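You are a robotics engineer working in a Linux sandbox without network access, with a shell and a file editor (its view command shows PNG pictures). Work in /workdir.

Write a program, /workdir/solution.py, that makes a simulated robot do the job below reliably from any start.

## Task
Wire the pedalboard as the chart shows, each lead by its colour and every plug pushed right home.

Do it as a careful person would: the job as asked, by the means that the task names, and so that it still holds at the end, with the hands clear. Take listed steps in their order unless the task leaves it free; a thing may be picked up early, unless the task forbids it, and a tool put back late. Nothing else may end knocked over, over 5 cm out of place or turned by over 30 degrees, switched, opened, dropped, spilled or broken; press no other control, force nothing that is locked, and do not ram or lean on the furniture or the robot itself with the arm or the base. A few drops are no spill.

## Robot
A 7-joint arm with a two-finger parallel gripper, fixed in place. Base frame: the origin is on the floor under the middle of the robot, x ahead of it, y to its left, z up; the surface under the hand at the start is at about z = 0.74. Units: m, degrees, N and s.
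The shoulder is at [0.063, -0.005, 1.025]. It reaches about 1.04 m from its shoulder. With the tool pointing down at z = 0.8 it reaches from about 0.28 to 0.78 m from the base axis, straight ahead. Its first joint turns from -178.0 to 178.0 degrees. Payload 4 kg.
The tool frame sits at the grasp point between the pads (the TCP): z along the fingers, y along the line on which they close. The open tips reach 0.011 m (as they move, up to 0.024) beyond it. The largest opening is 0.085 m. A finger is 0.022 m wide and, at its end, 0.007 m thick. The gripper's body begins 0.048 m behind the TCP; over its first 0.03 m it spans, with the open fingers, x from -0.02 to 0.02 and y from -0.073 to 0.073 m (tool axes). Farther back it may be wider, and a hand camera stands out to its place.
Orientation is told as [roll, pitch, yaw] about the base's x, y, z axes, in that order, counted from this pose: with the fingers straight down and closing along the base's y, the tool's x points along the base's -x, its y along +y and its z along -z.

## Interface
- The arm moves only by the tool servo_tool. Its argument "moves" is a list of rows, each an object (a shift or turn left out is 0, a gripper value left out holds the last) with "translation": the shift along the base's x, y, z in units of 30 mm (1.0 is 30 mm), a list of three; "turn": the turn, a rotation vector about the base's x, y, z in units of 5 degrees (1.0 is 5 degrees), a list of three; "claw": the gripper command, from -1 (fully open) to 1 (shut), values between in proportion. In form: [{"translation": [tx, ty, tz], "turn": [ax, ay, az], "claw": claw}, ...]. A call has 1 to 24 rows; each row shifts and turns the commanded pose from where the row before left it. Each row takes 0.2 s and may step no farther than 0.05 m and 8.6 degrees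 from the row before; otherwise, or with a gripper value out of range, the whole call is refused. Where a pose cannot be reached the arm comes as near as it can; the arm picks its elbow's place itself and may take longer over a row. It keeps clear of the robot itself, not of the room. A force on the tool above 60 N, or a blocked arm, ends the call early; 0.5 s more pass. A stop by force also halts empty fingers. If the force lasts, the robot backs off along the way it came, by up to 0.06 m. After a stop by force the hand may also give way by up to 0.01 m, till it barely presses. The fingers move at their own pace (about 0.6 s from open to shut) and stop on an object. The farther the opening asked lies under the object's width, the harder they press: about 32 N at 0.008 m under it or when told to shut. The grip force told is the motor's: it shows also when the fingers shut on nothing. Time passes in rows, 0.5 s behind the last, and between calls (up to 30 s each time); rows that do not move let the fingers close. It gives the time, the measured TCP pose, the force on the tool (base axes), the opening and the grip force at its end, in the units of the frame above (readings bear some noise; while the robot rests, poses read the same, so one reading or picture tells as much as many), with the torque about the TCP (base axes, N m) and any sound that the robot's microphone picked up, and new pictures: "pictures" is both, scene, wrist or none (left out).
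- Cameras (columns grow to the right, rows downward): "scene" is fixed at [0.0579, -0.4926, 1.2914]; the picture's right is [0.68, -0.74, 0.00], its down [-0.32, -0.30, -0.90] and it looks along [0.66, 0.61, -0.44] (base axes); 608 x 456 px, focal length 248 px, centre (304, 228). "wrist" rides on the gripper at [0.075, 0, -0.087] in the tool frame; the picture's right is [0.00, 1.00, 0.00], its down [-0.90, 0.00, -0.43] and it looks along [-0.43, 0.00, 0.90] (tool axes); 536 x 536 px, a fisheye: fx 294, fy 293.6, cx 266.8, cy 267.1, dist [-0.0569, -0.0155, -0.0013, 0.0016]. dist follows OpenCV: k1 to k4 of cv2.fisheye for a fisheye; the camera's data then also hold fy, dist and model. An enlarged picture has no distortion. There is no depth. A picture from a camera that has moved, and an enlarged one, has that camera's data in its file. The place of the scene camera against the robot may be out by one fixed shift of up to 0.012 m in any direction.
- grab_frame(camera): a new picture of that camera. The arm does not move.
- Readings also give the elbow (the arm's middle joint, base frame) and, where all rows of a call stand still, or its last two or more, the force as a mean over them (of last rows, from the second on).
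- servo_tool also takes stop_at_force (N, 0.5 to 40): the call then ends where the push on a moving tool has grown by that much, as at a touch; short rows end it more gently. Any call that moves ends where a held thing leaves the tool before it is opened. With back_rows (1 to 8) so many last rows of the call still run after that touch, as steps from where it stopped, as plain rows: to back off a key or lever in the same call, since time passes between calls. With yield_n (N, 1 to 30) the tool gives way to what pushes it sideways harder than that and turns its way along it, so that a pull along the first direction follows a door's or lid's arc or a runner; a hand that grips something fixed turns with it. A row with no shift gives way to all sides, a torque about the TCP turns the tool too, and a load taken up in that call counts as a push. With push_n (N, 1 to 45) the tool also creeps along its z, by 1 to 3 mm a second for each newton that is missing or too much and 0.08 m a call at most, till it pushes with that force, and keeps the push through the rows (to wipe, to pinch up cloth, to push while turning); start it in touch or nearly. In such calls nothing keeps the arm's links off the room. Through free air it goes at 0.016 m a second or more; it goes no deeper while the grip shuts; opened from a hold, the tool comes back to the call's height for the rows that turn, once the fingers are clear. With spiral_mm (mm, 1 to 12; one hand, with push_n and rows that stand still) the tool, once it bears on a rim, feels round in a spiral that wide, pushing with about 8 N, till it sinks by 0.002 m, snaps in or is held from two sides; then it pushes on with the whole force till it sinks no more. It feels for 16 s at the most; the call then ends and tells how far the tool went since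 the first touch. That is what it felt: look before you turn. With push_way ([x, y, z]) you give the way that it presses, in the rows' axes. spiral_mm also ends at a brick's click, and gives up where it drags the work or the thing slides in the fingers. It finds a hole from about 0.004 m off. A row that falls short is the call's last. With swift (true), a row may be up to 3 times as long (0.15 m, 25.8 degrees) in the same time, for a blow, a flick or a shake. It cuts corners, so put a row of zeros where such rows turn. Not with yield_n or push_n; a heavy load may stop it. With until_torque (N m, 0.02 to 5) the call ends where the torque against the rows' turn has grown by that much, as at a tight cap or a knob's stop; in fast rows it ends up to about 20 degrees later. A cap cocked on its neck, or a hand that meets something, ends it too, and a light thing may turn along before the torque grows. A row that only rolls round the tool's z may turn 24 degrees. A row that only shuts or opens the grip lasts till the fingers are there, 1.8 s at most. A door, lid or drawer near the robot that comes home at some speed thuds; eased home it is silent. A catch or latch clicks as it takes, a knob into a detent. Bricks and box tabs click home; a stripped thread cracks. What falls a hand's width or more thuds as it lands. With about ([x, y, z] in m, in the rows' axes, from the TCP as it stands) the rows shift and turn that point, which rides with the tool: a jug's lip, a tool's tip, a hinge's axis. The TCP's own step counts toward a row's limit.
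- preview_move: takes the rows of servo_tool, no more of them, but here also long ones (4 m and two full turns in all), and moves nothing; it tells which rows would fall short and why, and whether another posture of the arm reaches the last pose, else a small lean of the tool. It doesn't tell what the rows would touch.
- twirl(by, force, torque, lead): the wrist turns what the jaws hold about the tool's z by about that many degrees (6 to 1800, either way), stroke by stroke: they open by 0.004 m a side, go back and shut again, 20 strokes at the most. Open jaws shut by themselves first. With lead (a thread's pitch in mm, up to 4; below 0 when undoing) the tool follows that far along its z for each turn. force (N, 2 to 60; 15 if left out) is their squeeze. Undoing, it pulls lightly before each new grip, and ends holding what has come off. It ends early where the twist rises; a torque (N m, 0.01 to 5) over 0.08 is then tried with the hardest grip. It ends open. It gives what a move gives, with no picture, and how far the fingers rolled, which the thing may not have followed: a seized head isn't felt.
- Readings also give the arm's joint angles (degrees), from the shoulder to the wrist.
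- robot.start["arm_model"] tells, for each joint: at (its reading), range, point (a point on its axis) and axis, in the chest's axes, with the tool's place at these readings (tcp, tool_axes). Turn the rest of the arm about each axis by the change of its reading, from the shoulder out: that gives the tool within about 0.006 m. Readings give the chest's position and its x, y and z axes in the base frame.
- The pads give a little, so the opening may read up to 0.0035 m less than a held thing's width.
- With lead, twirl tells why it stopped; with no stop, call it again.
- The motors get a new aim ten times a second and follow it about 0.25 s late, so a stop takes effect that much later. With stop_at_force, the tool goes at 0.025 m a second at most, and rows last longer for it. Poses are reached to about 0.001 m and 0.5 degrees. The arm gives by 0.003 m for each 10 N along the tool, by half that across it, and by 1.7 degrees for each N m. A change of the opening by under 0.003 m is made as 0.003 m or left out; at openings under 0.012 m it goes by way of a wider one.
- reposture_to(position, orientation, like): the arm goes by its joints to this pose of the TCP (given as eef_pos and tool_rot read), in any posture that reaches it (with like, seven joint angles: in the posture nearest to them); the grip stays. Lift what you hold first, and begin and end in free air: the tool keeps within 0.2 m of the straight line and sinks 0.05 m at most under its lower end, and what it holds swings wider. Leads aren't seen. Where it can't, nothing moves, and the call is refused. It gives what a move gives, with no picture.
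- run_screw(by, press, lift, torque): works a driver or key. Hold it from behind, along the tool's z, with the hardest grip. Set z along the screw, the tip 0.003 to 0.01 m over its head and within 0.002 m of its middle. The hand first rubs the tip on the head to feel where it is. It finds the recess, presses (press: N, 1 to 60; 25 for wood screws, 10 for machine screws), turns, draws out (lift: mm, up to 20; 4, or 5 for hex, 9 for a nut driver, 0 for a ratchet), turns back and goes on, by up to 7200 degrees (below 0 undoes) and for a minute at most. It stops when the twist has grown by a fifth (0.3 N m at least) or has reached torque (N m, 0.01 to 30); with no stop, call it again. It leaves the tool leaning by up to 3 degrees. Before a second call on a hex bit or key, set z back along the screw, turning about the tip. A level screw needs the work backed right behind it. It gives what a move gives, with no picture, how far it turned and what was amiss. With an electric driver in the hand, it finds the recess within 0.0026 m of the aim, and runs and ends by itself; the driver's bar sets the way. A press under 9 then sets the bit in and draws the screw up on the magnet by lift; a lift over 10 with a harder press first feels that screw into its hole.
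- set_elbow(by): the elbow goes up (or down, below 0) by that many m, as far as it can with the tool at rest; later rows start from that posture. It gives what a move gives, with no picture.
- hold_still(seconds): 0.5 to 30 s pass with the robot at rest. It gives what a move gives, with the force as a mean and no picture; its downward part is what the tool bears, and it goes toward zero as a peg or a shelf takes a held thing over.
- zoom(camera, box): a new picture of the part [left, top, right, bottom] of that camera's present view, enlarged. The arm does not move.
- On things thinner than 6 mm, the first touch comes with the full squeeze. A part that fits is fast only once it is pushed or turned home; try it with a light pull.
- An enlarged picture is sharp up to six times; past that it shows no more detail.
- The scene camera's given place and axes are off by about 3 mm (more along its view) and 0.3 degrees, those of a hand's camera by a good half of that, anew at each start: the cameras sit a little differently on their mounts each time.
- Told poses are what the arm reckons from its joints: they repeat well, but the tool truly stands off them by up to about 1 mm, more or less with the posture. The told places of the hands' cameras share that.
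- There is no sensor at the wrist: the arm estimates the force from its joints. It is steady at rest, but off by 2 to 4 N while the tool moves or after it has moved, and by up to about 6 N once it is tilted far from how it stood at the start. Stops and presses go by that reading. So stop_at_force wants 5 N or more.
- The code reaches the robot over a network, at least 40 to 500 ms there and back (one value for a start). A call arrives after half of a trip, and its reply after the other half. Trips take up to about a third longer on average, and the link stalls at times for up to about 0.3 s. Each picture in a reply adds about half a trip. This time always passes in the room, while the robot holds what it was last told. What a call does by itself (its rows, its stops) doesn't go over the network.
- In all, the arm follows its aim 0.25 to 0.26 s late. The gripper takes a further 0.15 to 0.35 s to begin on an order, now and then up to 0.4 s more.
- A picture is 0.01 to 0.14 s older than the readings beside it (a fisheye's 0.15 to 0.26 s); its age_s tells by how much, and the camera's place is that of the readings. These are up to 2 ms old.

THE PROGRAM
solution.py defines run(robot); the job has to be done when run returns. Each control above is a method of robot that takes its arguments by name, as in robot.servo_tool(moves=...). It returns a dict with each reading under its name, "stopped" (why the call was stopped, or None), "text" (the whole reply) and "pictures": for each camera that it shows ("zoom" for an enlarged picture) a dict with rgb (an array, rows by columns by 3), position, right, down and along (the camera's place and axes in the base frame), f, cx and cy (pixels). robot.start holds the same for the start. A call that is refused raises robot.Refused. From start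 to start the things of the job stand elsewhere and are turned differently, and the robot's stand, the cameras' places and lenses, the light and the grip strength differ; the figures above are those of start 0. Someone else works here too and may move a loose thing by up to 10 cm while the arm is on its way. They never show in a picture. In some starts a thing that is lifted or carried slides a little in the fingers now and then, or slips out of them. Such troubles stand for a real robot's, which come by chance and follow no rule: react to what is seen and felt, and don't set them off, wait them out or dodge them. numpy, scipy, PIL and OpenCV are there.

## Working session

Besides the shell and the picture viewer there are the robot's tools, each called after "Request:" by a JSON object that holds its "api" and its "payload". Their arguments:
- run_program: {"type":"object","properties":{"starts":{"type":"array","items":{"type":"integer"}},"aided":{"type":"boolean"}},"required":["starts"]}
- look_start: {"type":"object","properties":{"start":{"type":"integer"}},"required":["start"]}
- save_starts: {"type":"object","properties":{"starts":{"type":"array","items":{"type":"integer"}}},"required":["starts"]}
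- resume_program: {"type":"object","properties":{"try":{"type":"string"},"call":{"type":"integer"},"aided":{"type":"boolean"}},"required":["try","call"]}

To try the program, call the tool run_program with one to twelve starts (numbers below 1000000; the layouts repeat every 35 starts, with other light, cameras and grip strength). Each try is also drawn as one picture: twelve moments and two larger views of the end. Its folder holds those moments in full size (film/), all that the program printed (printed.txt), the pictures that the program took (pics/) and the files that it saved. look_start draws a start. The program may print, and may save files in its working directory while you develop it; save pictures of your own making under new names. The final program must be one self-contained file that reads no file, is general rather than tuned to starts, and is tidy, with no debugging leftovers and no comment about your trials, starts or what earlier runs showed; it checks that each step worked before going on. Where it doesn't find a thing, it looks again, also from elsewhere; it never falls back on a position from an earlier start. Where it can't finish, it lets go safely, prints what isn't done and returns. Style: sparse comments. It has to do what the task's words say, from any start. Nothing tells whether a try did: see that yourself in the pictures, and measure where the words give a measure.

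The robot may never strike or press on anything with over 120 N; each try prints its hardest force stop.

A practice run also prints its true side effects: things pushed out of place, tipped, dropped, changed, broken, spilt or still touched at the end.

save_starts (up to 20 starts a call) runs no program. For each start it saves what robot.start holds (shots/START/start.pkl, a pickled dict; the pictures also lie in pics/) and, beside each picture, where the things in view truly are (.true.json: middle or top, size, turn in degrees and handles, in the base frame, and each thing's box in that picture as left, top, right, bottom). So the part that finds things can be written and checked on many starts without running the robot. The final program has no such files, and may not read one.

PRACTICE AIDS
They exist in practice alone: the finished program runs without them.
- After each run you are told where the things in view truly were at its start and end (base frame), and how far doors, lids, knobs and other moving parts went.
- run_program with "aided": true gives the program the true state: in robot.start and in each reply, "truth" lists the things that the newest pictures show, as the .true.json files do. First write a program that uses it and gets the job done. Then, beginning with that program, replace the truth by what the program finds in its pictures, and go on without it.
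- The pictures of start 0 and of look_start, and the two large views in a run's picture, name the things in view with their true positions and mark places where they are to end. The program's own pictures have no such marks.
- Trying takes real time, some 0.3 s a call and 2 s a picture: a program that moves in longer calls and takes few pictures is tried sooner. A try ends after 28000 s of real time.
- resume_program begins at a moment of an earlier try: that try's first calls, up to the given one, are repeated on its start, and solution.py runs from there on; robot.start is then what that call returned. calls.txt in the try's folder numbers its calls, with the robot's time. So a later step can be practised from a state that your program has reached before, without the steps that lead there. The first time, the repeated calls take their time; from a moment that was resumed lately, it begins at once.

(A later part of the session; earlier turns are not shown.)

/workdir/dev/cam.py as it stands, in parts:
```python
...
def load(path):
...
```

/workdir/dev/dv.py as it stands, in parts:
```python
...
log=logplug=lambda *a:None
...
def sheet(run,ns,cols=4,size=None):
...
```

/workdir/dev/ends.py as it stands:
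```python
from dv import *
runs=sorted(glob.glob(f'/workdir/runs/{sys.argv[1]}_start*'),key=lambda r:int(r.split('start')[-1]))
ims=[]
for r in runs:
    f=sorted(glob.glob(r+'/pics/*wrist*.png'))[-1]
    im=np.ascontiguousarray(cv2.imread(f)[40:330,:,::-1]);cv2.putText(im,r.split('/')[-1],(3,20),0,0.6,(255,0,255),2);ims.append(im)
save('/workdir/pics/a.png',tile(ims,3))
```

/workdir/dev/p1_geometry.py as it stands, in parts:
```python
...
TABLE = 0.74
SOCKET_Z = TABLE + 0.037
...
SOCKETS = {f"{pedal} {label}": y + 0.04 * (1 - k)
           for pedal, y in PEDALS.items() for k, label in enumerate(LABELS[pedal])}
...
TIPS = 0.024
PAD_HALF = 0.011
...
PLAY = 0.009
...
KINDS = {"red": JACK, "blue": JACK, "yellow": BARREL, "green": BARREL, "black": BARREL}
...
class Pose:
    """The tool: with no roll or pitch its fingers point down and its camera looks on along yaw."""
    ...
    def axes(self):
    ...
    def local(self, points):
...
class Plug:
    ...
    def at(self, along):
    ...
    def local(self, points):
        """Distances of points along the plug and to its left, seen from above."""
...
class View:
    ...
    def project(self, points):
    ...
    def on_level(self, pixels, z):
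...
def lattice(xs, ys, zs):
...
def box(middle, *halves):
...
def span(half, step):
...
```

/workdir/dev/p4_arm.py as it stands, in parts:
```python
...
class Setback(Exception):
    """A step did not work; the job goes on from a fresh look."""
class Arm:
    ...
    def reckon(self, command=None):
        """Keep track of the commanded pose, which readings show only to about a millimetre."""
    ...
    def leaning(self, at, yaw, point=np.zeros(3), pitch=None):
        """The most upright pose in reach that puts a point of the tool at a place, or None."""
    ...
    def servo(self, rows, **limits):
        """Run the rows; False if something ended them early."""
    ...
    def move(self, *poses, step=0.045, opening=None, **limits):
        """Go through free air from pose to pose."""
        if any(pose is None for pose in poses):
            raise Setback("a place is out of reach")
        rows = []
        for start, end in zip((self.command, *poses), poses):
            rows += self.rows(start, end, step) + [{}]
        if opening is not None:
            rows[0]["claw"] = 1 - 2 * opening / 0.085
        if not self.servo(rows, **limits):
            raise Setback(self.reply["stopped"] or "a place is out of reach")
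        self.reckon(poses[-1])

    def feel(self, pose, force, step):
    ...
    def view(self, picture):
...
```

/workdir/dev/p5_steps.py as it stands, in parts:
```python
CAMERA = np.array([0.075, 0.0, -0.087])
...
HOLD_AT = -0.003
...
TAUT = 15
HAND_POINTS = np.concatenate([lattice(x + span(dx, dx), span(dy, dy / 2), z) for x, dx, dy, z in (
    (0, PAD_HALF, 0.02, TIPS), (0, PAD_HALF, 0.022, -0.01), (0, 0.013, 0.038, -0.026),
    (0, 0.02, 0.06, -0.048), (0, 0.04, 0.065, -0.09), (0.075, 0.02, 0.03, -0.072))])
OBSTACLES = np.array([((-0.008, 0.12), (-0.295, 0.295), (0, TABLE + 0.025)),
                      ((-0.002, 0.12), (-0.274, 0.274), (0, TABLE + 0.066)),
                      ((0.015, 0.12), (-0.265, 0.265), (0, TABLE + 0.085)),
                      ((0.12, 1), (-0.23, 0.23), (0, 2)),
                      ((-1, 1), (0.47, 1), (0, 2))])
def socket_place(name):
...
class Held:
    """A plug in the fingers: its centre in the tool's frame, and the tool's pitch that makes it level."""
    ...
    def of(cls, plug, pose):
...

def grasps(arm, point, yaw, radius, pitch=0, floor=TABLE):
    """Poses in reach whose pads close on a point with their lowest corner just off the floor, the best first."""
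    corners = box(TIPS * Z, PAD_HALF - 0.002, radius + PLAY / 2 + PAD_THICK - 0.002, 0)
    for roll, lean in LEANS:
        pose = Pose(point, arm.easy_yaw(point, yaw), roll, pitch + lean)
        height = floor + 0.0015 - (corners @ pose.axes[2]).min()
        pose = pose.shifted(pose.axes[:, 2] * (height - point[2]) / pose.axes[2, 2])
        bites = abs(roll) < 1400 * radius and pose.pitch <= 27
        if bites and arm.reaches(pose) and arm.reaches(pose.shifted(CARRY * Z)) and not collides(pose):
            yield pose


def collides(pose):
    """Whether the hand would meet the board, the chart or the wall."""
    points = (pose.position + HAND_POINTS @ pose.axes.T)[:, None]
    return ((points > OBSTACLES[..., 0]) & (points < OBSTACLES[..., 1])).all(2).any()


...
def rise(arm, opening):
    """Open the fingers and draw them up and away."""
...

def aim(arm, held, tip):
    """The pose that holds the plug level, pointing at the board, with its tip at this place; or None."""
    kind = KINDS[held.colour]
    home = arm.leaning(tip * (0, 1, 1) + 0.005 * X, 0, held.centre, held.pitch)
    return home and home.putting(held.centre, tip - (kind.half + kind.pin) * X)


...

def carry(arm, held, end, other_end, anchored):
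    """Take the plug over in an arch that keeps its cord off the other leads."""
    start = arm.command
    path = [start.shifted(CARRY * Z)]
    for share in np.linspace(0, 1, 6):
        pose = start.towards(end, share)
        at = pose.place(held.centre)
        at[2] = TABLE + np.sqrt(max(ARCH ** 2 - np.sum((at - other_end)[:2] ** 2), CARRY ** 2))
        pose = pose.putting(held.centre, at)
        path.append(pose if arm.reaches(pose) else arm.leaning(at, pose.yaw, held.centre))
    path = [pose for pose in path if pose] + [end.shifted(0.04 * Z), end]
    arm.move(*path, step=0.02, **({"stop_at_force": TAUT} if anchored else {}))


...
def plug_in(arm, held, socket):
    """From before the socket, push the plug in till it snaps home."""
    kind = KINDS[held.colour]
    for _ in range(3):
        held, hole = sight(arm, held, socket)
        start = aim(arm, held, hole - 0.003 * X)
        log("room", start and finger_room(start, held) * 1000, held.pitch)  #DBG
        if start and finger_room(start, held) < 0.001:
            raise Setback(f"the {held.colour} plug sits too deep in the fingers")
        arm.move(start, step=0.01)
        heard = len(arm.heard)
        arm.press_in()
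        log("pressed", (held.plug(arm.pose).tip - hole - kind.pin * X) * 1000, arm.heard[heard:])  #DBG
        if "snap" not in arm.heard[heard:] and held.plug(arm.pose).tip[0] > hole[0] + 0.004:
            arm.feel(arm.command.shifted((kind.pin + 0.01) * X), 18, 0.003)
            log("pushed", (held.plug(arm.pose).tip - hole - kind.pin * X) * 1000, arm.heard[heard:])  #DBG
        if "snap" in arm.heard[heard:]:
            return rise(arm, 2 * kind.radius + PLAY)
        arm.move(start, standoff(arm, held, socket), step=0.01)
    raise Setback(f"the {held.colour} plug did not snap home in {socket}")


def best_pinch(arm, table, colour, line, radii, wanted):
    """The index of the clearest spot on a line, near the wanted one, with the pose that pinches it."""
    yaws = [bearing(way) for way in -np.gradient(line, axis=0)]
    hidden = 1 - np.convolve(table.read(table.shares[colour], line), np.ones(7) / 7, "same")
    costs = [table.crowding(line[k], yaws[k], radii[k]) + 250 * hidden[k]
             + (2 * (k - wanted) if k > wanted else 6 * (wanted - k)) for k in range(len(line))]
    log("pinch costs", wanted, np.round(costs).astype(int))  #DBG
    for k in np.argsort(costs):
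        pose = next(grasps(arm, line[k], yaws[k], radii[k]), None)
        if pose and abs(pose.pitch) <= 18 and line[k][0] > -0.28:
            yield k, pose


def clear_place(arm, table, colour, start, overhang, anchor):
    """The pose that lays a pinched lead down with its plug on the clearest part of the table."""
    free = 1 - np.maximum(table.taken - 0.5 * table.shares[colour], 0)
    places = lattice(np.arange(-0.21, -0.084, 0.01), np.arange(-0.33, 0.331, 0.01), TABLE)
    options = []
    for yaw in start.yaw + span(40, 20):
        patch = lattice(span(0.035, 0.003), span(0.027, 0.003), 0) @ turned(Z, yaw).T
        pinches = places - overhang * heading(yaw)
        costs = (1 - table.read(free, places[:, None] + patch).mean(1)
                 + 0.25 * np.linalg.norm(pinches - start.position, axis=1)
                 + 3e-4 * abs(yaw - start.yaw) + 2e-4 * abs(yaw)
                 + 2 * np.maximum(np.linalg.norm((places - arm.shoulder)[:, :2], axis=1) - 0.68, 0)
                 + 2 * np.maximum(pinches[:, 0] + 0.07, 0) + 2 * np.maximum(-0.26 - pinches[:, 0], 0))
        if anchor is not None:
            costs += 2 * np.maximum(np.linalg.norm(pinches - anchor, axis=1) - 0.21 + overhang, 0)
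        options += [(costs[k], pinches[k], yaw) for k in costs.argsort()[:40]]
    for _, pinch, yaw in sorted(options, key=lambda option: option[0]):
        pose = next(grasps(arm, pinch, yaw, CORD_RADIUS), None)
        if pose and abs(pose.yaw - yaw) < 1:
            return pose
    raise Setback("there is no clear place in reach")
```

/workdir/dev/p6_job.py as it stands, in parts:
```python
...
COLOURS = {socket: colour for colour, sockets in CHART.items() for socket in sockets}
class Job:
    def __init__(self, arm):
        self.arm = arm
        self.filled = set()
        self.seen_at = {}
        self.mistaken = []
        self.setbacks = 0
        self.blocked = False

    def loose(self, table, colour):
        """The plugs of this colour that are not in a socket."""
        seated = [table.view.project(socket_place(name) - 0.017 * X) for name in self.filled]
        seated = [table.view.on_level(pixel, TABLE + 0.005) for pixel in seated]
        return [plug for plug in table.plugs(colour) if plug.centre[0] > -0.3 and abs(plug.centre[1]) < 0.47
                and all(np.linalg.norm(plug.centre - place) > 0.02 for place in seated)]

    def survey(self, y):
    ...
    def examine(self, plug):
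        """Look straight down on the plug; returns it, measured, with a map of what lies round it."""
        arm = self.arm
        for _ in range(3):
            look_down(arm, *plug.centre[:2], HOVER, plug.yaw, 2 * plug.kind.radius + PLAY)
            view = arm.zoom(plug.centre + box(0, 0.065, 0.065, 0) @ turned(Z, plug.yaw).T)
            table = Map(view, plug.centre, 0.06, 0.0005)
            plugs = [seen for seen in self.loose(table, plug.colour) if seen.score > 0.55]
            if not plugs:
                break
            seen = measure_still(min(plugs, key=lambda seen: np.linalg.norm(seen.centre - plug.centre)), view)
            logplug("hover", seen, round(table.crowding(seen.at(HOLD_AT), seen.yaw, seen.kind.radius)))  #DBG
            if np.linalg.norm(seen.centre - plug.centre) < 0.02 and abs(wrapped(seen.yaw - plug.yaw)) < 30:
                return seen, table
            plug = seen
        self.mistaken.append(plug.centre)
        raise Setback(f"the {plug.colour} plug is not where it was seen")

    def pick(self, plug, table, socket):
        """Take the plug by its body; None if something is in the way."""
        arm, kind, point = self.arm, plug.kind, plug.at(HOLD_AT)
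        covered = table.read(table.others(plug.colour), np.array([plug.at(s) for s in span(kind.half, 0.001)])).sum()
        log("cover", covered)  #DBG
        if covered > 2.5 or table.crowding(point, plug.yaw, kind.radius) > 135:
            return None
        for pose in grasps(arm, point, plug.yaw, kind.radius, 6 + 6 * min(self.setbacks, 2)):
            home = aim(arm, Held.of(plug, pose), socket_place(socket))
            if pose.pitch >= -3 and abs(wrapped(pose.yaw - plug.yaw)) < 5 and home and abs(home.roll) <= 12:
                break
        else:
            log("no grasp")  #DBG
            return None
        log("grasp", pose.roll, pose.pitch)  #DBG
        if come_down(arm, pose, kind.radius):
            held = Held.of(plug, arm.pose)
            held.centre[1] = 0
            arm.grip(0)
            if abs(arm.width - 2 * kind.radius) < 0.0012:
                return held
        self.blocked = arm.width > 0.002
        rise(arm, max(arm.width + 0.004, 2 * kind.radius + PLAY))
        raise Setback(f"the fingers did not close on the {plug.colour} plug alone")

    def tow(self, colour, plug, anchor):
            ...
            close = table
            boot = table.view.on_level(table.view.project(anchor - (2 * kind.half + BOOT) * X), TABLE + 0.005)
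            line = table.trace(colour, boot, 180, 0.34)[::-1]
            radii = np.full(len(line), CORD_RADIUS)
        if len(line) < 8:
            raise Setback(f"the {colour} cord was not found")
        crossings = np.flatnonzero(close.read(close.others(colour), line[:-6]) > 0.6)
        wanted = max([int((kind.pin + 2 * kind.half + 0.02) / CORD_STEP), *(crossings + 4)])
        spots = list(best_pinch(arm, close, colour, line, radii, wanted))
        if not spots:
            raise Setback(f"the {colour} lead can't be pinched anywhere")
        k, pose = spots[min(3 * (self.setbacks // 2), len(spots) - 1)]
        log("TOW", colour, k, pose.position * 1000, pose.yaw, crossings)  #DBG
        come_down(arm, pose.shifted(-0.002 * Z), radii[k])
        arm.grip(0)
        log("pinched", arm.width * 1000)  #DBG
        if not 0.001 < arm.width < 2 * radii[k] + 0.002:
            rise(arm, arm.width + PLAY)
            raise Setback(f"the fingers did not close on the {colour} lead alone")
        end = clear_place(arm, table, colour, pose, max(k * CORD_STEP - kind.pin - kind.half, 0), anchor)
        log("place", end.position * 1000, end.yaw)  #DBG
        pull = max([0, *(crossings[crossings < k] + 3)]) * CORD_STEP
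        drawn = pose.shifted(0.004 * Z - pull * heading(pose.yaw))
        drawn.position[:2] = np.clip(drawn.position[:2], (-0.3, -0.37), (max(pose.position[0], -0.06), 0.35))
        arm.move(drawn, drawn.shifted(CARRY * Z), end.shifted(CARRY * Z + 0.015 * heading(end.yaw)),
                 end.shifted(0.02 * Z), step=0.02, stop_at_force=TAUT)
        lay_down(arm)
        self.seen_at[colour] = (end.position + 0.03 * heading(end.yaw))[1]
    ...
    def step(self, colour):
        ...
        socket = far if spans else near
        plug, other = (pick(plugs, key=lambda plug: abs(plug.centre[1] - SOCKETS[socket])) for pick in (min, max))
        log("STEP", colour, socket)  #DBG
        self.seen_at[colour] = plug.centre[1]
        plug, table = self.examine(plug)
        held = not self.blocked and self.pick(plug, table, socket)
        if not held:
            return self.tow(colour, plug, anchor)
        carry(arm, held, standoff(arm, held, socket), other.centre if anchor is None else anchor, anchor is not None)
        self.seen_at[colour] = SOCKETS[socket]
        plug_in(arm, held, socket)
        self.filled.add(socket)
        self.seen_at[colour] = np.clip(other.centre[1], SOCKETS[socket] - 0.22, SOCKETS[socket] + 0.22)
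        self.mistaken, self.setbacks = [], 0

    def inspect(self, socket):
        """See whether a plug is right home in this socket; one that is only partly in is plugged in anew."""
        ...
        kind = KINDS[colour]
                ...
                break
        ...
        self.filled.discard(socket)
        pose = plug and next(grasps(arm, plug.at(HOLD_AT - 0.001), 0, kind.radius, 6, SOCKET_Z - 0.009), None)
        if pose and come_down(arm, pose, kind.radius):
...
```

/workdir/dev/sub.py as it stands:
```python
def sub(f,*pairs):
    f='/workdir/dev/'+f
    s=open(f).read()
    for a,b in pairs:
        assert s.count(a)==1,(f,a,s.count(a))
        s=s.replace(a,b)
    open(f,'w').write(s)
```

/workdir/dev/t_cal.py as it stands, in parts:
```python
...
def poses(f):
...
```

```bash
cd /workdir && cat > dev/lg.py <<'E'
"""anomalies of runs"""
import sys,glob,re
full='-f' in sys.argv
for a in [x for x in sys.argv[1:] if x[0]!='-']:
  for r in sorted(glob.glob(f'/workdir/runs/{a}' + ('' if 'start' in a else '_start*')),key=lambda r:int(r.split('start')[-1])):
    print('==',r.split('/')[-1])
    L=[l.rstrip() for l in open(r+'/log.txt')]
    step=None;gaps=[];nsurv=0
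    for l in L:
        w=l.split()
        if len(w)<3 or not w[0].isdigit(): continue
        nums=[float(x) for x in re.findall(r'-?\d+\.?\d*',l)[2:]]
        show=False
        if w[2]=='STEP': step=l;show=full
        elif w[2]=='.': show='heard: p' in l or 'thud' in l or 'stop' in l and 'as much as was asked' not in l and 'stopped in row' not in l or 'left the' in l or 'reach' in l
        elif w[2] in('SETBACK','TOW','pinched','place','no','!refused','pushed','EXC'): show=True
        elif w[2]=='calibrate': show=nums[3]<0.65
        elif w[2]=='board': show=nums[0]<11
        elif w[2]=='hover': show=full or nums[5]<0.7 or nums[6]>60
        elif w[2]=='cover': show=nums[0]>1
        elif w[2]=='grasp': show=abs(nums[0])>3 or nums[1]>15 or nums[1]<3
        elif w[2]=='down': show=nums[2]>2.5
        elif w[2]=='in': show=full or nums[5]<0.7 or abs(nums[4])>4.5 or abs(nums[2]-777.5)>3.5
        elif w[2]=='hole': show='[]' in l
        elif w[2]=='room': show=not nums or nums[0]<2
        elif w[2]=='pressed': show='snap' not in l or 'pop' in l
        elif w[2]=='seat':
            if 'None' in l or 'unseen' in l: show=True
            else:
                g,sc=float(w[-2]),float(w[-1]);gaps.append(g);show=g>1.5 or sc<0.6
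        if show:
            if step and step is not l: print(step)
            step=None
            print(re.sub(r'\s+',' ',l)[:170])
    print('   gaps %.1f..%.1f'%(min(gaps),max(gaps)) if gaps else '', 'end',L[-1][:11])
E
python3 dev/lg.py 013; cd dev; python3 ends.py 013
```

```text
== 013_start0
 26   57.9 STEP black DELAY 12V
 36 109.8 pressed [-5.03 -0. 0.22]
 37 111.8 pushed [-5.19 -0.06 0.16]
 87  234.1 STEP yellow DRIVE 18V
 89 237.1 hover yellow [ -50.8 -118.3 745.5] yaw -15.8 pitch 0.0 score 0.86 86 err [-0.3 -0.2 -0.5] yaw 0.2 truepitch 0
 89 237.1 cover 3.75
 92 239.9 TOW yellow 14 [ -81.63 -109.58 765.5 ] -15.81 [6]
 95 248.2 pinched 6.4
 95 248.2 place [-120.79 -61.28 765.5 ] -15.81
   gaps -2.6..-0.8 end 191  498.7 
== 013_start1
 54  147.5 STEP red DRIVE OUT
 56 152.5 hover red [-151.8 -49.1 747. ] yaw -87.7 pitch -0.0 score 1.00 85 err [ 0.4 -2.1 -3. ] yaw 0.3 truepitch 0
 82  229.0 STEP yellow DRIVE 18V
 86 238.6 . servo 5 8 [ -48.4 -127.2 775.5] [0.2, -5.7, 27.7] F [-1.3 0.8 -0.3] w 0.0196 j [-39, -133, -50, -59] e 1.27 ['heard: pop', 'stopped in row 5: the force on the
 86 238.6 down [-1.81 1.15 9.19]
 88 242.2 SETBACK the fingers did not close on the yellow plug alone
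 92  246.5 STEP yellow DRIVE 18V
 94 250.7 hover yellow [ -40.9 -135.8 745.4] yaw -15.2 pitch 0.0 score 0.72 120 err [-0.1 -0.1 -0.6] yaw -0.2 truepitch 0
 97 253.5 TOW yellow 15 [ -75.68 -126.29 765.5 ] -15.25 []
100 262.8 pinched 2.4
100 262.8 place [-124.73 -70.53 765.5 ] -15.25
107  280.9 STEP yellow DRIVE 18V
113 307.5 . servo 24 15 [-78. 92.3 890.3] [-0.1, -12.1, 39.0] F [-0.5 0.4 -0.8] w 0.0109 j [-43, -134, -62, -67] e 1.31 ['heard: thud']
149  416.9 STEP blue CHORUS OUT
151 420.1 grasp 9 12
163  452.3 STEP blue DELAY IN
165 456.1 hover blue [-129.8 182.4 745.3] yaw 45.7 pitch 0.0 score 1.00 79 err [-1. -0.9 -1.7] yaw -0.3 truepitch 0
181 505.9 seat POWER 12V None None
   gaps -1.8..0.7 end 230  593.9 
== 013_start4
 54  127.5 STEP red DRIVE OUT
 64 165.4 pressed [-9.43 -0.3 -1.2 ]
 65 167.1 pushed [-9.32 -0.14 -2.05]
 87  210.7 STEP yellow POWER 18V
 89 214.0 no grasp
 92 216.4 TOW yellow 14 [-50. 42. 765.5] -25.62 []
 95 223.9 pinched 6.5
 95 223.9 place [-118.85 113.84 765.5 ] -25.62
116  279.6 STEP green POWER 9V
118 282.4 no grasp
121 285.3 TOW green 14 [ -45.02 -292.49 765.5 ] -27.38 []
124 292.4 pinched 6.5
124 292.4 place [-128.42 -285.28 765.5 ] -27.38
   gaps -1.8..0.5 end 206  481.1 
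== 013_start14
 12   23.1 STEP black POWER 12V
 14 25.6 hover black [-116.7 127.3 745.5] yaw -16.6 pitch 0.0 score 0.67 91 err [ 0.8 0.2 -0.5] yaw 0.4 truepitch 1
 26   50.8 STEP black DELAY 12V
 34 86.0 in hand black [ -50.8 -209.9 778. ] yaw 0.3 pitch -6.2 score 0.71 err [ 0.2 -0.5 -0. ] yaw -1.7 truepitch 5
 86  202.2 STEP yellow DRIVE 18V
 88 204.8 hover yellow [-47.4 118.9 745.4] yaw 33.0 pitch 0.0 score 0.81 108 err [ 0.1 -0.4 -0.6] yaw -1.0 truepitch 0
 88 204.8 cover 7.09
 91 207.1 TOW yellow 14 [-74.23 101.49 765.5 ] 30.02 [8]
 94 213.1 pinched 6.5
 94 213.1 place [-117.71 33.99 765.5 ] 30.02
143  341.1 STEP blue CHORUS OUT
145 343.6 hover blue [-144.7 272.8 746.9] yaw -35.2 pitch 0.0 score 0.67 0 err [ 1.5 0.6 -0.1] yaw -0.2 truepitch 0
157  370.3 STEP blue DELAY IN
159 373.2 hover blue [-130.4 183.9 746.9] yaw 56.8 pitch 0.0 score 0.72 107 err [-1.8 -1.4 -0.1] yaw -0.2 truepitch 0
161 377.7 down [0.88 0.03 2.89]
   gaps -1.5..0.5 end 190  427.4 
== 013_start25
 26   54.2 STEP black DELAY 12V
 34 88.0 in hand black [ -54.9 -209. 780.6] yaw 0.2 pitch -11.1 score 0.71 err [-1.7 -0. 0.6] yaw -2.8 truepitch 9
 70  182.0 STEP yellow DRIVE 18V
 72 184.7 hover yellow [-119.6 49.2 745.5] yaw -1.3 pitch 0.0 score 1.00 165 err [ 0.1 -0.6 -0.5] yaw -0.3 truepitch 0
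 75 186.8 TOW yellow 14 [-151.59 49.98 765.5 ] -1.33 []
 78 194.1 pinched 6.4
 78 194.1 place [-151.99 90.74 765.5 ] -1.33
155  380.9 STEP blue DELAY IN
157 383.6 hover blue [-120.5 190.1 746.9] yaw 40.9 pitch 0.0 score 0.97 78 err [-0.3 -1.7 -0.1] yaw -0.1 truepitch 0
159 388.3 down [ 0.34 -0.16 2.79]
   gaps -2.0..-0.2 end 188  445.3 
== 013_start27
 26   52.9 STEP black DELAY 12V
 28 56.2 no grasp
 31 58.8 TOW black 14 [-44.07 29.46 765.5 ] 40.8 []
 34 70.7 pinched 6.5
 34 70.7 place [-114.23 19.09 765.5 ] 40.8
 41   87.6 STEP black DELAY 12V
 49 119.9 in hand black [ -55.5 -210.4 778.6] yaw -0.2 pitch -6.8 score 0.74 err [0.1 0.4 0.6] yaw -0.2 truepitch 6
 71  163.0 STEP red DRIVE OUT
 73 167.1 hover red [-181. -36.8 747. ] yaw -87.2 pitch -0.0 score 0.97 85 err [-1.9 -0. -2.6] yaw 0.8 truepitch 2
 99  238.8 STEP yellow DRIVE 18V
101 241.0 cover 3.58
104 243.0 TOW yellow 14 [ -90.13 -105.28 765.5 ] -13.52 []
107 249.6 pinched 6.5
107 249.6 place [-121.11 -62.52 765.5 ] -13.52
114  265.3 STEP yellow DRIVE 18V
124 305.2 . servo 4 [-13.7 210.6 797.7] [1.6, 3.1, 45.4] F [-1.6 -0.5 1.1] w 0.0108 j [-45, -137, -93, -36] e 1.09 ['out of reach, approached as far as the arm can: row 4
126 307.8 . servo 4 [-13.2 208.3 832.2] [1.8, 2.9, 45.3] F [-0.4 -0.2 1.3] w 0.0197 j [-46, -137, -99, -33] e 1.09 ['out of reach, approached as far as the arm can: row 3
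126 307.8 SETBACK a place is out of reach
140  326.9 STEP yellow DRIVE 18V
142 329.7 SETBACK the yellow plug is not where it was seen
154  349.3 STEP yellow DRIVE 18V
156 352.3 hover yellow [-10.6 208.4 745.5] yaw -0.9 pitch -0.0 score 0.36 163 err [ 4.1 -2.3 -32.5] yaw -0.9 truepitch 2
158 354.2 hover yellow [-17.3 211.7 745.5] yaw 1.1 pitch 0.0 score 0.39 48 err [ -2.7 1. -32.5] yaw 1.1 truepitch 2
158 354.2 grasp 0 18
162 362.2 SETBACK stopped in row 2: the force on the tool changed by as much as was asked; the commanded pose now lies on the row's line, as far along as the tool got
163 364.6 . servo 9 [-98.5 211.4 776.8] [0.1, -17.9, 46.0] F [ 1.9 -0.8 -0.4] w 0.0103 j [-43, -114, -55, -83] e 1.23 ['heard: pop']
168 371.9 . servo 5 [-99.6 236.2 975.3] [-0.1, -6.1, 45.0] F [ 0.7 -1.1 0.7] w 0.0211 j [-52, -132, -91, -57] e 1.25 ['heard: thud']
169  371.9 STEP yellow DRIVE 18V
174 378.6 TOW yellow 31 [-106.33 129.27 765.5 ] 53.96 []
177 386.4 pinched 0.0
179 389.6 SETBACK the fingers did not close on the yellow lead alone
183  394.2 STEP yellow DRIVE 18V
185 398.6 grasp 0 18
191 414.9 in hand yellow [-67.4 209.8 779.8] yaw 0.0 pitch -6.3 score 0.91 err [-1.1 -0.1 1.8] yaw -178.0 truepitch 6
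199  431.3 STEP green POWER 9V
203 438.7 down [ 0.57 -0.35 7.29]
205 441.6 SETBACK the fingers did not close on the green plug alone
209  445.2 STEP green POWER 9V
211 448.1 hover green [ -68.5 -150.6 745.5] yaw 8.4 pitch 0.0 score 0.86 64 err [ 0.6 0.1 -0.5] yaw 0.4 truepitch 0
214 451.0 TOW green 25 [-143.69 -160.86 765.5 ] 8.39 []
217 457.9 pinched 2.9
217 457.9 place [-195.19 -131.08 765.5 ] 8.39
224  474.0 STEP green POWER 9V
234 510.2 pressed [-5.07 -0.1 -0.39]
235 512.1 pushed [ 0.75 0.13 -1.46] heard: snap
239  516.6 STEP green CHORUS 9V
241 519.5 hover green [ -85.5 -195.5 745.5] yaw -33.2 pitch -0.0 score 0.97 129 err [-0.9 -1. -0.5] yaw 0.8 truepitch 4
243 524.9 down [0.17 0.16 5.19]
245 527.7 SETBACK the fingers did not close on the green plug alone
249  531.5 STEP green CHORUS 9V
251 534.5 hover green [ -84.9 -196.1 745.4] yaw -34.7 pitch 0.0 score 0.97 124 err [-0.3 -0.2 -0.6] yaw 1.3 truepitch 3
254 537.0 TOW green 22 [-135.52 -157.05 765.5 ] -40.68 []
257 543.6 pinched 2.4
257 543.6 place [-120.37 -56.85 765.5 ] -80.68
292  634.7 STEP blue DELAY IN
294 637.6 hover blue [-129.6 184.5 746.9] yaw 45.8 pitch 0.0 score 1.00 82 err [ 0.1 0.2 -0.1] yaw -0.2 truepitch 0
296 642.4 down [-0.09 -0.33 2.79]
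   gaps -1.9..0.3 end 325  697.0 
```

```bash
cd /workdir/dev && sed -n '/^11[4-9] \|^12[0-8] /p' ../runs/013_start27/log.txt | cut -c1-330; python3 -c "
from dv import *
sheet('013_start27',[('013_start1',84),('013_start1',94),201,211,241,172,('013_start4',89),('013_start25',72)],4,400)" && echo ok
```

```text
114  265.3   survey yellow [-91.1 -73.3 745.5] yaw -15.0 pitch 0.0 score 0.94 err [-0.8 -1.8 -0.5] yaw -0.0 truepitch 0
114  265.3   survey yellow [-24.1 -25.7 745.5] yaw -5.0 pitch 0.0 score 0.58 err [-10.1   3.3 -31.5] yaw -5.0 truepitch 1
114  265.3 STEP yellow DRIVE 18V
115  267.6       . servo 4  [-18.9 -92.5 872.3] [0.3, 0.5, 29.8] F [0.4 0.3 2.1] w 0.0209 j [-45, -142, -74, -47] e 1.26 
116  267.6 hover yellow [-90.5 -72.6 745.4] yaw -14.7 pitch 0.0 score 1.00 0 err [-0.3 -1.2 -0.6] yaw 0.3 truepitch 0
116  267.6 cover 0.0
116  267.6 grasp 0 6
117  271.0       . servo 10  [-97.1 -70.8 783.8] [-0.1, -5.9, 30.2] F [ 0.3 -1.3  2.6] w 0.0209 j [-39, -132, -47, -67] e 1.29 
118  272.7       . servo 5 8 [-95.4 -71.1 766.5] [-0.1, -5.9, 30.2] F [-0.1 -0.4  1.5] w 0.0209 j [-38, -131, -45, -68] e 1.28 
118  272.7 down [0.12 0.19 0.19]
119  274.0       . servo 1  [-95.3 -71.1 766.4] [-0.1, -5.9, 30.2] F [-0.2 -0.5  1.5] w 0.0108 j [-38, -131, -45, -68] e 1.28 
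120  289.2       . servo 24 15 [-73.5  97.3 884.5] [1.9, -5.8, 38.7] F [ 1.7 -2.1  0.9] w 0.0108 j [-46, -138, -67, -61] e 1.29 
121  298.0       . servo 15 15 [-59.1 209.4 798.3] [3.3, -5.7, 44.5] F [ 0.2 -0.5  0.9] w 0.0108 j [-44, -134, -66, -58] e 1.2 
122  298.0 expect yellow [-54.1 210.6 777.2] yaw -0.2 pitch -0.2 score 0.00 err [ 0.9  0.7 -0.8] yaw -0.2 truepitch -1
122  298.0 in hand yellow [-55.8 210.3 779.6] yaw -0.4 pitch -1.1 score 0.94 err [-0.8  0.3  1.6] yaw -0.4 truepitch -1
122  298.0 hole [array([0.36, 1.08, 0.  ])]
122  298.0 room 3.99 5.88
123  300.2       . servo 4  [-30.3 210.7 796. ] [3.3, -6.0, 44.5] F [-0.2 -2.5  1.6] w 0.0108 j [-44, -134, -69, -54] e 1.18 
124  305.2       . servo 4  [-13.7 210.6 797.7] [1.6, 3.1, 45.4] F [-1.6 -0.5  1.1] w 0.0108 j [-45, -137, -93, -36] e 1.09 ['out of reach, approached as far as the arm can: row 4 (row 4: joint 4 ', 'the tool went since the first touch: [0.0088, 0.0088, 0.0007]', 'heard: snap', 'stopped in row 4: it sank and bears again, or is h
124  305.2 pressed [-0.01 -0.06 -2.44] heard: snap
125  306.5       . servo 1  [-13.7 210.6 797.8] [1.5, 3.1, 45.4] F [-0.8 -0.4  0.7] w 0.0197 j [-45, -137, -93, -36] e 1.09 
126  307.8       . servo 4  [-13.2 208.3 832.2] [1.8, 2.9, 45.3] F [-0.4 -0.2  1.3] w 0.0197 j [-46, -137, -99, -33] e 1.09 ['out of reach, approached as far as the arm can: row 3 (row 3: joint 4 ']
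126  307.8 SETBACK a place is out of reach
127  308.9       . servo 1  [-13.  208.  832.1] [1.8, 2.9, 45.3] F [-0.7 -0.6  1.4] w 0.0235 j [-46, -137, -98, -33] e 1.09 
128  310.0       . servo 2  [-13.7 206.9 849.7] [1.7, 2.4, 45.3] F [ 0.4 -1.4  1.8] w 0.0235 j [-46, -136, -99, -34] e 1.11 
ok
```

View /workdir/pics/a.png

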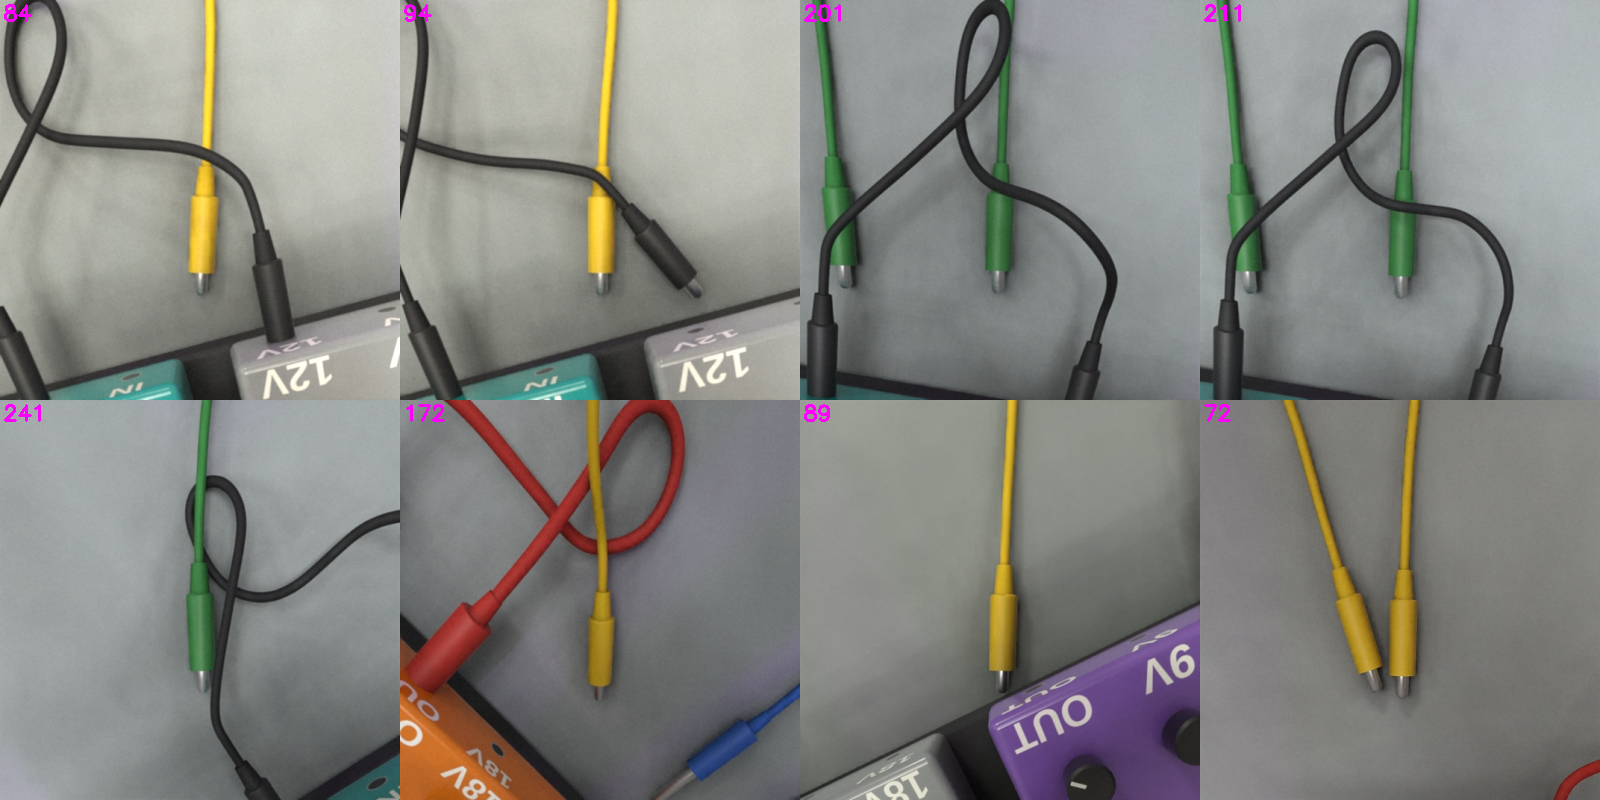

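```bash
cd /workdir/dev && python3 - <<'E'
from sub import sub
sub('p4_arm.py',
('''        if not self.servo(rows, **limits):
            raise Setback(self.reply["stopped"] or "a place is out of reach")
        self.reckon(poses[-1])
''','''        if self.servo(rows, **limits):
            self.reckon(poses[-1])
        elif self.reply["stopped"] or np.linalg.norm(self.pose.position - poses[-1].position) > 0.015:
            raise Setback(self.reply["stopped"] or "a place is out of reach")
'''))
sub('p5_steps.py',
('''HAND_POINTS = np.concatenate([lattice(x + span(dx, dx), span(dy, dy / 2), z) for x, dx, dy, z in (
    (0, PAD_HALF, 0.02, TIPS), (0, PAD_HALF, 0.022, -0.01), (0, 0.013, 0.038, -0.026),
    (0, 0.02, 0.06, -0.048), (0, 0.04, 0.065, -0.09), (0.075, 0.02, 0.03, -0.072))])
''','''# The hand's half widths in x and y at several z of the tool frame.
SECTIONS = np.array([(0.04, 0.065, -0.09), (0.02, 0.06, -0.048), (0.013, 0.038, -0.026),
                     (PAD_HALF, 0.022, -0.01), (PAD_HALF, 0.02, TIPS)])
HAND_POINTS = np.concatenate([box(CAMERA, 0.02, 0.03, 0.015),
                              *(lattice((-x, x), span(y, y / 2), z) for x, y, z in SECTIONS)])
'''),
('def grasps(arm, point, yaw, radius, pitch=0, floor=TABLE):','def grasps(arm, filled, point, yaw, radius, pitch=0, floor=TABLE):'),
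('and not collides(pose):','and not collides(pose, filled):'),
('''def collides(pose):
    """Whether the hand would meet the board, the chart or the wall."""
    points = (pose.position + HAND_POINTS @ pose.axes.T)[:, None]
    return ((points > OBSTACLES[..., 0]) & (points < OBSTACLES[..., 1])).all(2).any()
''','''def collides(pose, filled):
    """Whether the hand would meet the board, the chart, the wall or a plug in a filled socket."""
    points = (pose.position + HAND_POINTS @ pose.axes.T)[:, None]
    plugs = pose.local(lattice(np.arange(-0.05, 0, 0.005), [SOCKETS[name] for name in filled], SOCKET_Z + 0.004))
    gaps = [np.abs(plugs[:, k]) - np.interp(plugs[:, 2], SECTIONS[:, 2], SECTIONS[:, k]) for k in (0, 1)]
    return ((points > OBSTACLES[..., 0]) & (points < OBSTACLES[..., 1])).all(2).any() or any(np.maximum(*gaps) < 0.009)
'''),
('''def aim(arm, held, tip):
    """The pose that holds the plug level, pointing at the board, with its tip at this place; or None."""
    kind = KINDS[held.colour]
    home = arm.leaning(tip * (0, 1, 1) + 0.005 * X, 0, held.centre, held.pitch)
''','''def aim(arm, held, tip, spare=0.0):
    """The pose that holds the plug level, pointing at the board, with its tip at this place; or None."""
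    kind = KINDS[held.colour]
    home = arm.leaning(tip * (0, 1, 1) + spare * X, 0, held.centre, held.pitch)
'''),
('def carry(arm, held, end, other_end, anchored):','def carry(arm, held, end, other_end):'),
('arm.move(*path, step=0.02, **({"stop_at_force": TAUT} if anchored else {}))','arm.move(*path, step=0.03, stop_at_force=TAUT)'),
('''            return rise(arm, 2 * kind.radius + PLAY)
''','''            return
'''),
('def best_pinch(arm, table, colour, line, radii, wanted):','def best_pinch(arm, filled, table, colour, line, radii, wanted):'),
('next(grasps(arm, line[k]','next(grasps(arm, filled, line[k]'),
('def clear_place(arm, table,','def clear_place(arm, filled, table,'),
('next(grasps(arm, pinch,','next(grasps(arm, filled, pinch,'),
)
sub('p6_job.py',
('''        seated = [table.view.project(socket_place(name) - 0.017 * X) for name in self.filled]
        seated = [table.view.on_level(pixel, TABLE + 0.005) for pixel in seated]
        return [plug for plug in table.plugs(colour) if plug.centre[0] > -0.3 and abs(plug.centre[1]) < 0.47
                and all(np.linalg.norm(plug.centre - place) > 0.02 for place in seated)]
''','''        seated = lattice((-0.005, -0.02, -0.035), [SOCKETS[name] for name in self.filled], SOCKET_Z)
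        seated = table.view.on_level(table.view.project(seated), TABLE + 0.005)
        return [plug for plug in table.plugs(colour) if plug.centre[0] > -0.3 and abs(plug.centre[1]) < 0.47
                and all(np.linalg.norm(seated - plug.centre, axis=1) > 0.012)]
'''),
('''        self.blocked = False

    def loose''','''        self.blocked = False
        self.doubtful = None

    def loose'''),
('''np.array([plug.at(s) for s in span(kind.half, 0.001)])).sum()''','''plug.at(np.arange(-0.02, kind.half, 0.001)[:, None])).sum()'''),
('kind.radius) > 135:','kind.radius) > 115:'),
('for pose in grasps(arm, point,','for pose in grasps(arm, self.filled, point,'),
('home = aim(arm, Held.of(plug, pose), socket_place(socket))','home = aim(arm, Held.of(plug, pose), socket_place(socket), spare=0.03)'),
('and home and abs(home.roll) <= 12:','and home and abs(home.roll) <= 6:'),
('best_pinch(arm, close,','best_pinch(arm, self.filled, close,'),
('clear_place(arm, table,','clear_place(arm, self.filled, table,'),
('next(grasps(arm, plug.at(HOLD_AT - 0.001), 0, kind.radius, 6, SOCKET_Z - 0.009), None)','next(grasps(arm, self.filled, plug.at(HOLD_AT), 0, kind.radius, 12, SOCKET_Z - 0.009), None)'),
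('''        arm = self.arm
        empty = [name''','''        arm = self.arm
        if self.doubtful:
            socket, self.doubtful = self.doubtful, None
            if self.inspect(socket):
                return None
        empty = [name'''),
('''other.centre if anchor is None else anchor, anchor is not None)
        self.seen_at[colour] = SOCKETS[socket]
        plug_in(arm, held, socket)
        self.filled.add(socket)
''','''other.centre if anchor is None else anchor)
        self.seen_at[colour] = SOCKETS[socket]
        self.seat(held, socket)
'''),
('''    def inspect(self, socket):''','''    def seat(self, held, socket):
        self.doubtful = socket
        plug_in(self.arm, held, socket)
        self.doubtful = None
        self.filled.add(socket)
        rise(self.arm, 2 * KINDS[held.colour].radius + PLAY)

    def inspect(self, socket):'''),
('''            plug_in(arm, held, socket)
            self.filled.add(socket)
        return socket''','''            self.seat(held, socket)
        return socket'''),
)
E
python3 build.py && python3 undefined.py && python3 - <<'E'
from dv import *
L=pickle.load(open('layouts.pkl','rb'))
class A(Arm):
    def __init__(s,sh): s._s=sh
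    shoulder=property(lambda s:s._s)
    def easy_yaw(s,p,y): return y
print(collides(Pose(np.array([-0.1,0,0.765]),0),set()),collides(Pose(np.array([-0.04,-0.13,0.765]),0),{'POWER 12V'}),collides(Pose(np.array([-0.04,-0.16,0.765]),0),{'POWER 12V'}))
for s,(sh,P) in L.items():
    a=A(sh);out=[]
    for name,c in COLOURS.items():
        plug=Plug(c,np.array([-0.1,0,TABLE+KINDS[c].radius]),0)
        for pose in grasps(a,set(),plug.at(HOLD_AT),0,plug.kind.radius,6):
            home=aim(a,Held.of(plug,pose),socket_place(name),0.03)
            if pose.pitch>=-3 and home and abs(home.roll)<=6: break
        else: out.append((name,None));continue
        if pose.pitch!=6 or home.roll: out.append((name,pose.pitch,home.roll))
    g=[next(grasps(a,set(COLOURS)-{n},socket_place(n)+np.array([-0.017,0,0]),0,0.0055,12,SOCKET_Z-0.009),None) for n in COLOURS]
    if out and s%3==0 or not all(g): print(s,out,[q and q.pitch for q in g])
E
```

```text
1313 lines
unused ['LABELS', '_time', 'resumed', 'run']
long [392, 400, 1074, 1075, 1228, 1232, 1240, 1251, 1252, 1282, 1283, 1303]
False True False
6 [('DRIVE 18V', 9, 0)] [12, 12, 12, 12, 12, 12, 12, 12, 12, 12]
18 [('DRIVE 18V', 6, 3)] [12, 12, 12, 12, 12, 12, 12, 12, 12, 12]
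27 [('DRIVE OUT', 6, 6), ('DRIVE 18V', 12, 3)] [12, 12, 12, 12, 12, 12, 12, 12, 12, 12]
```

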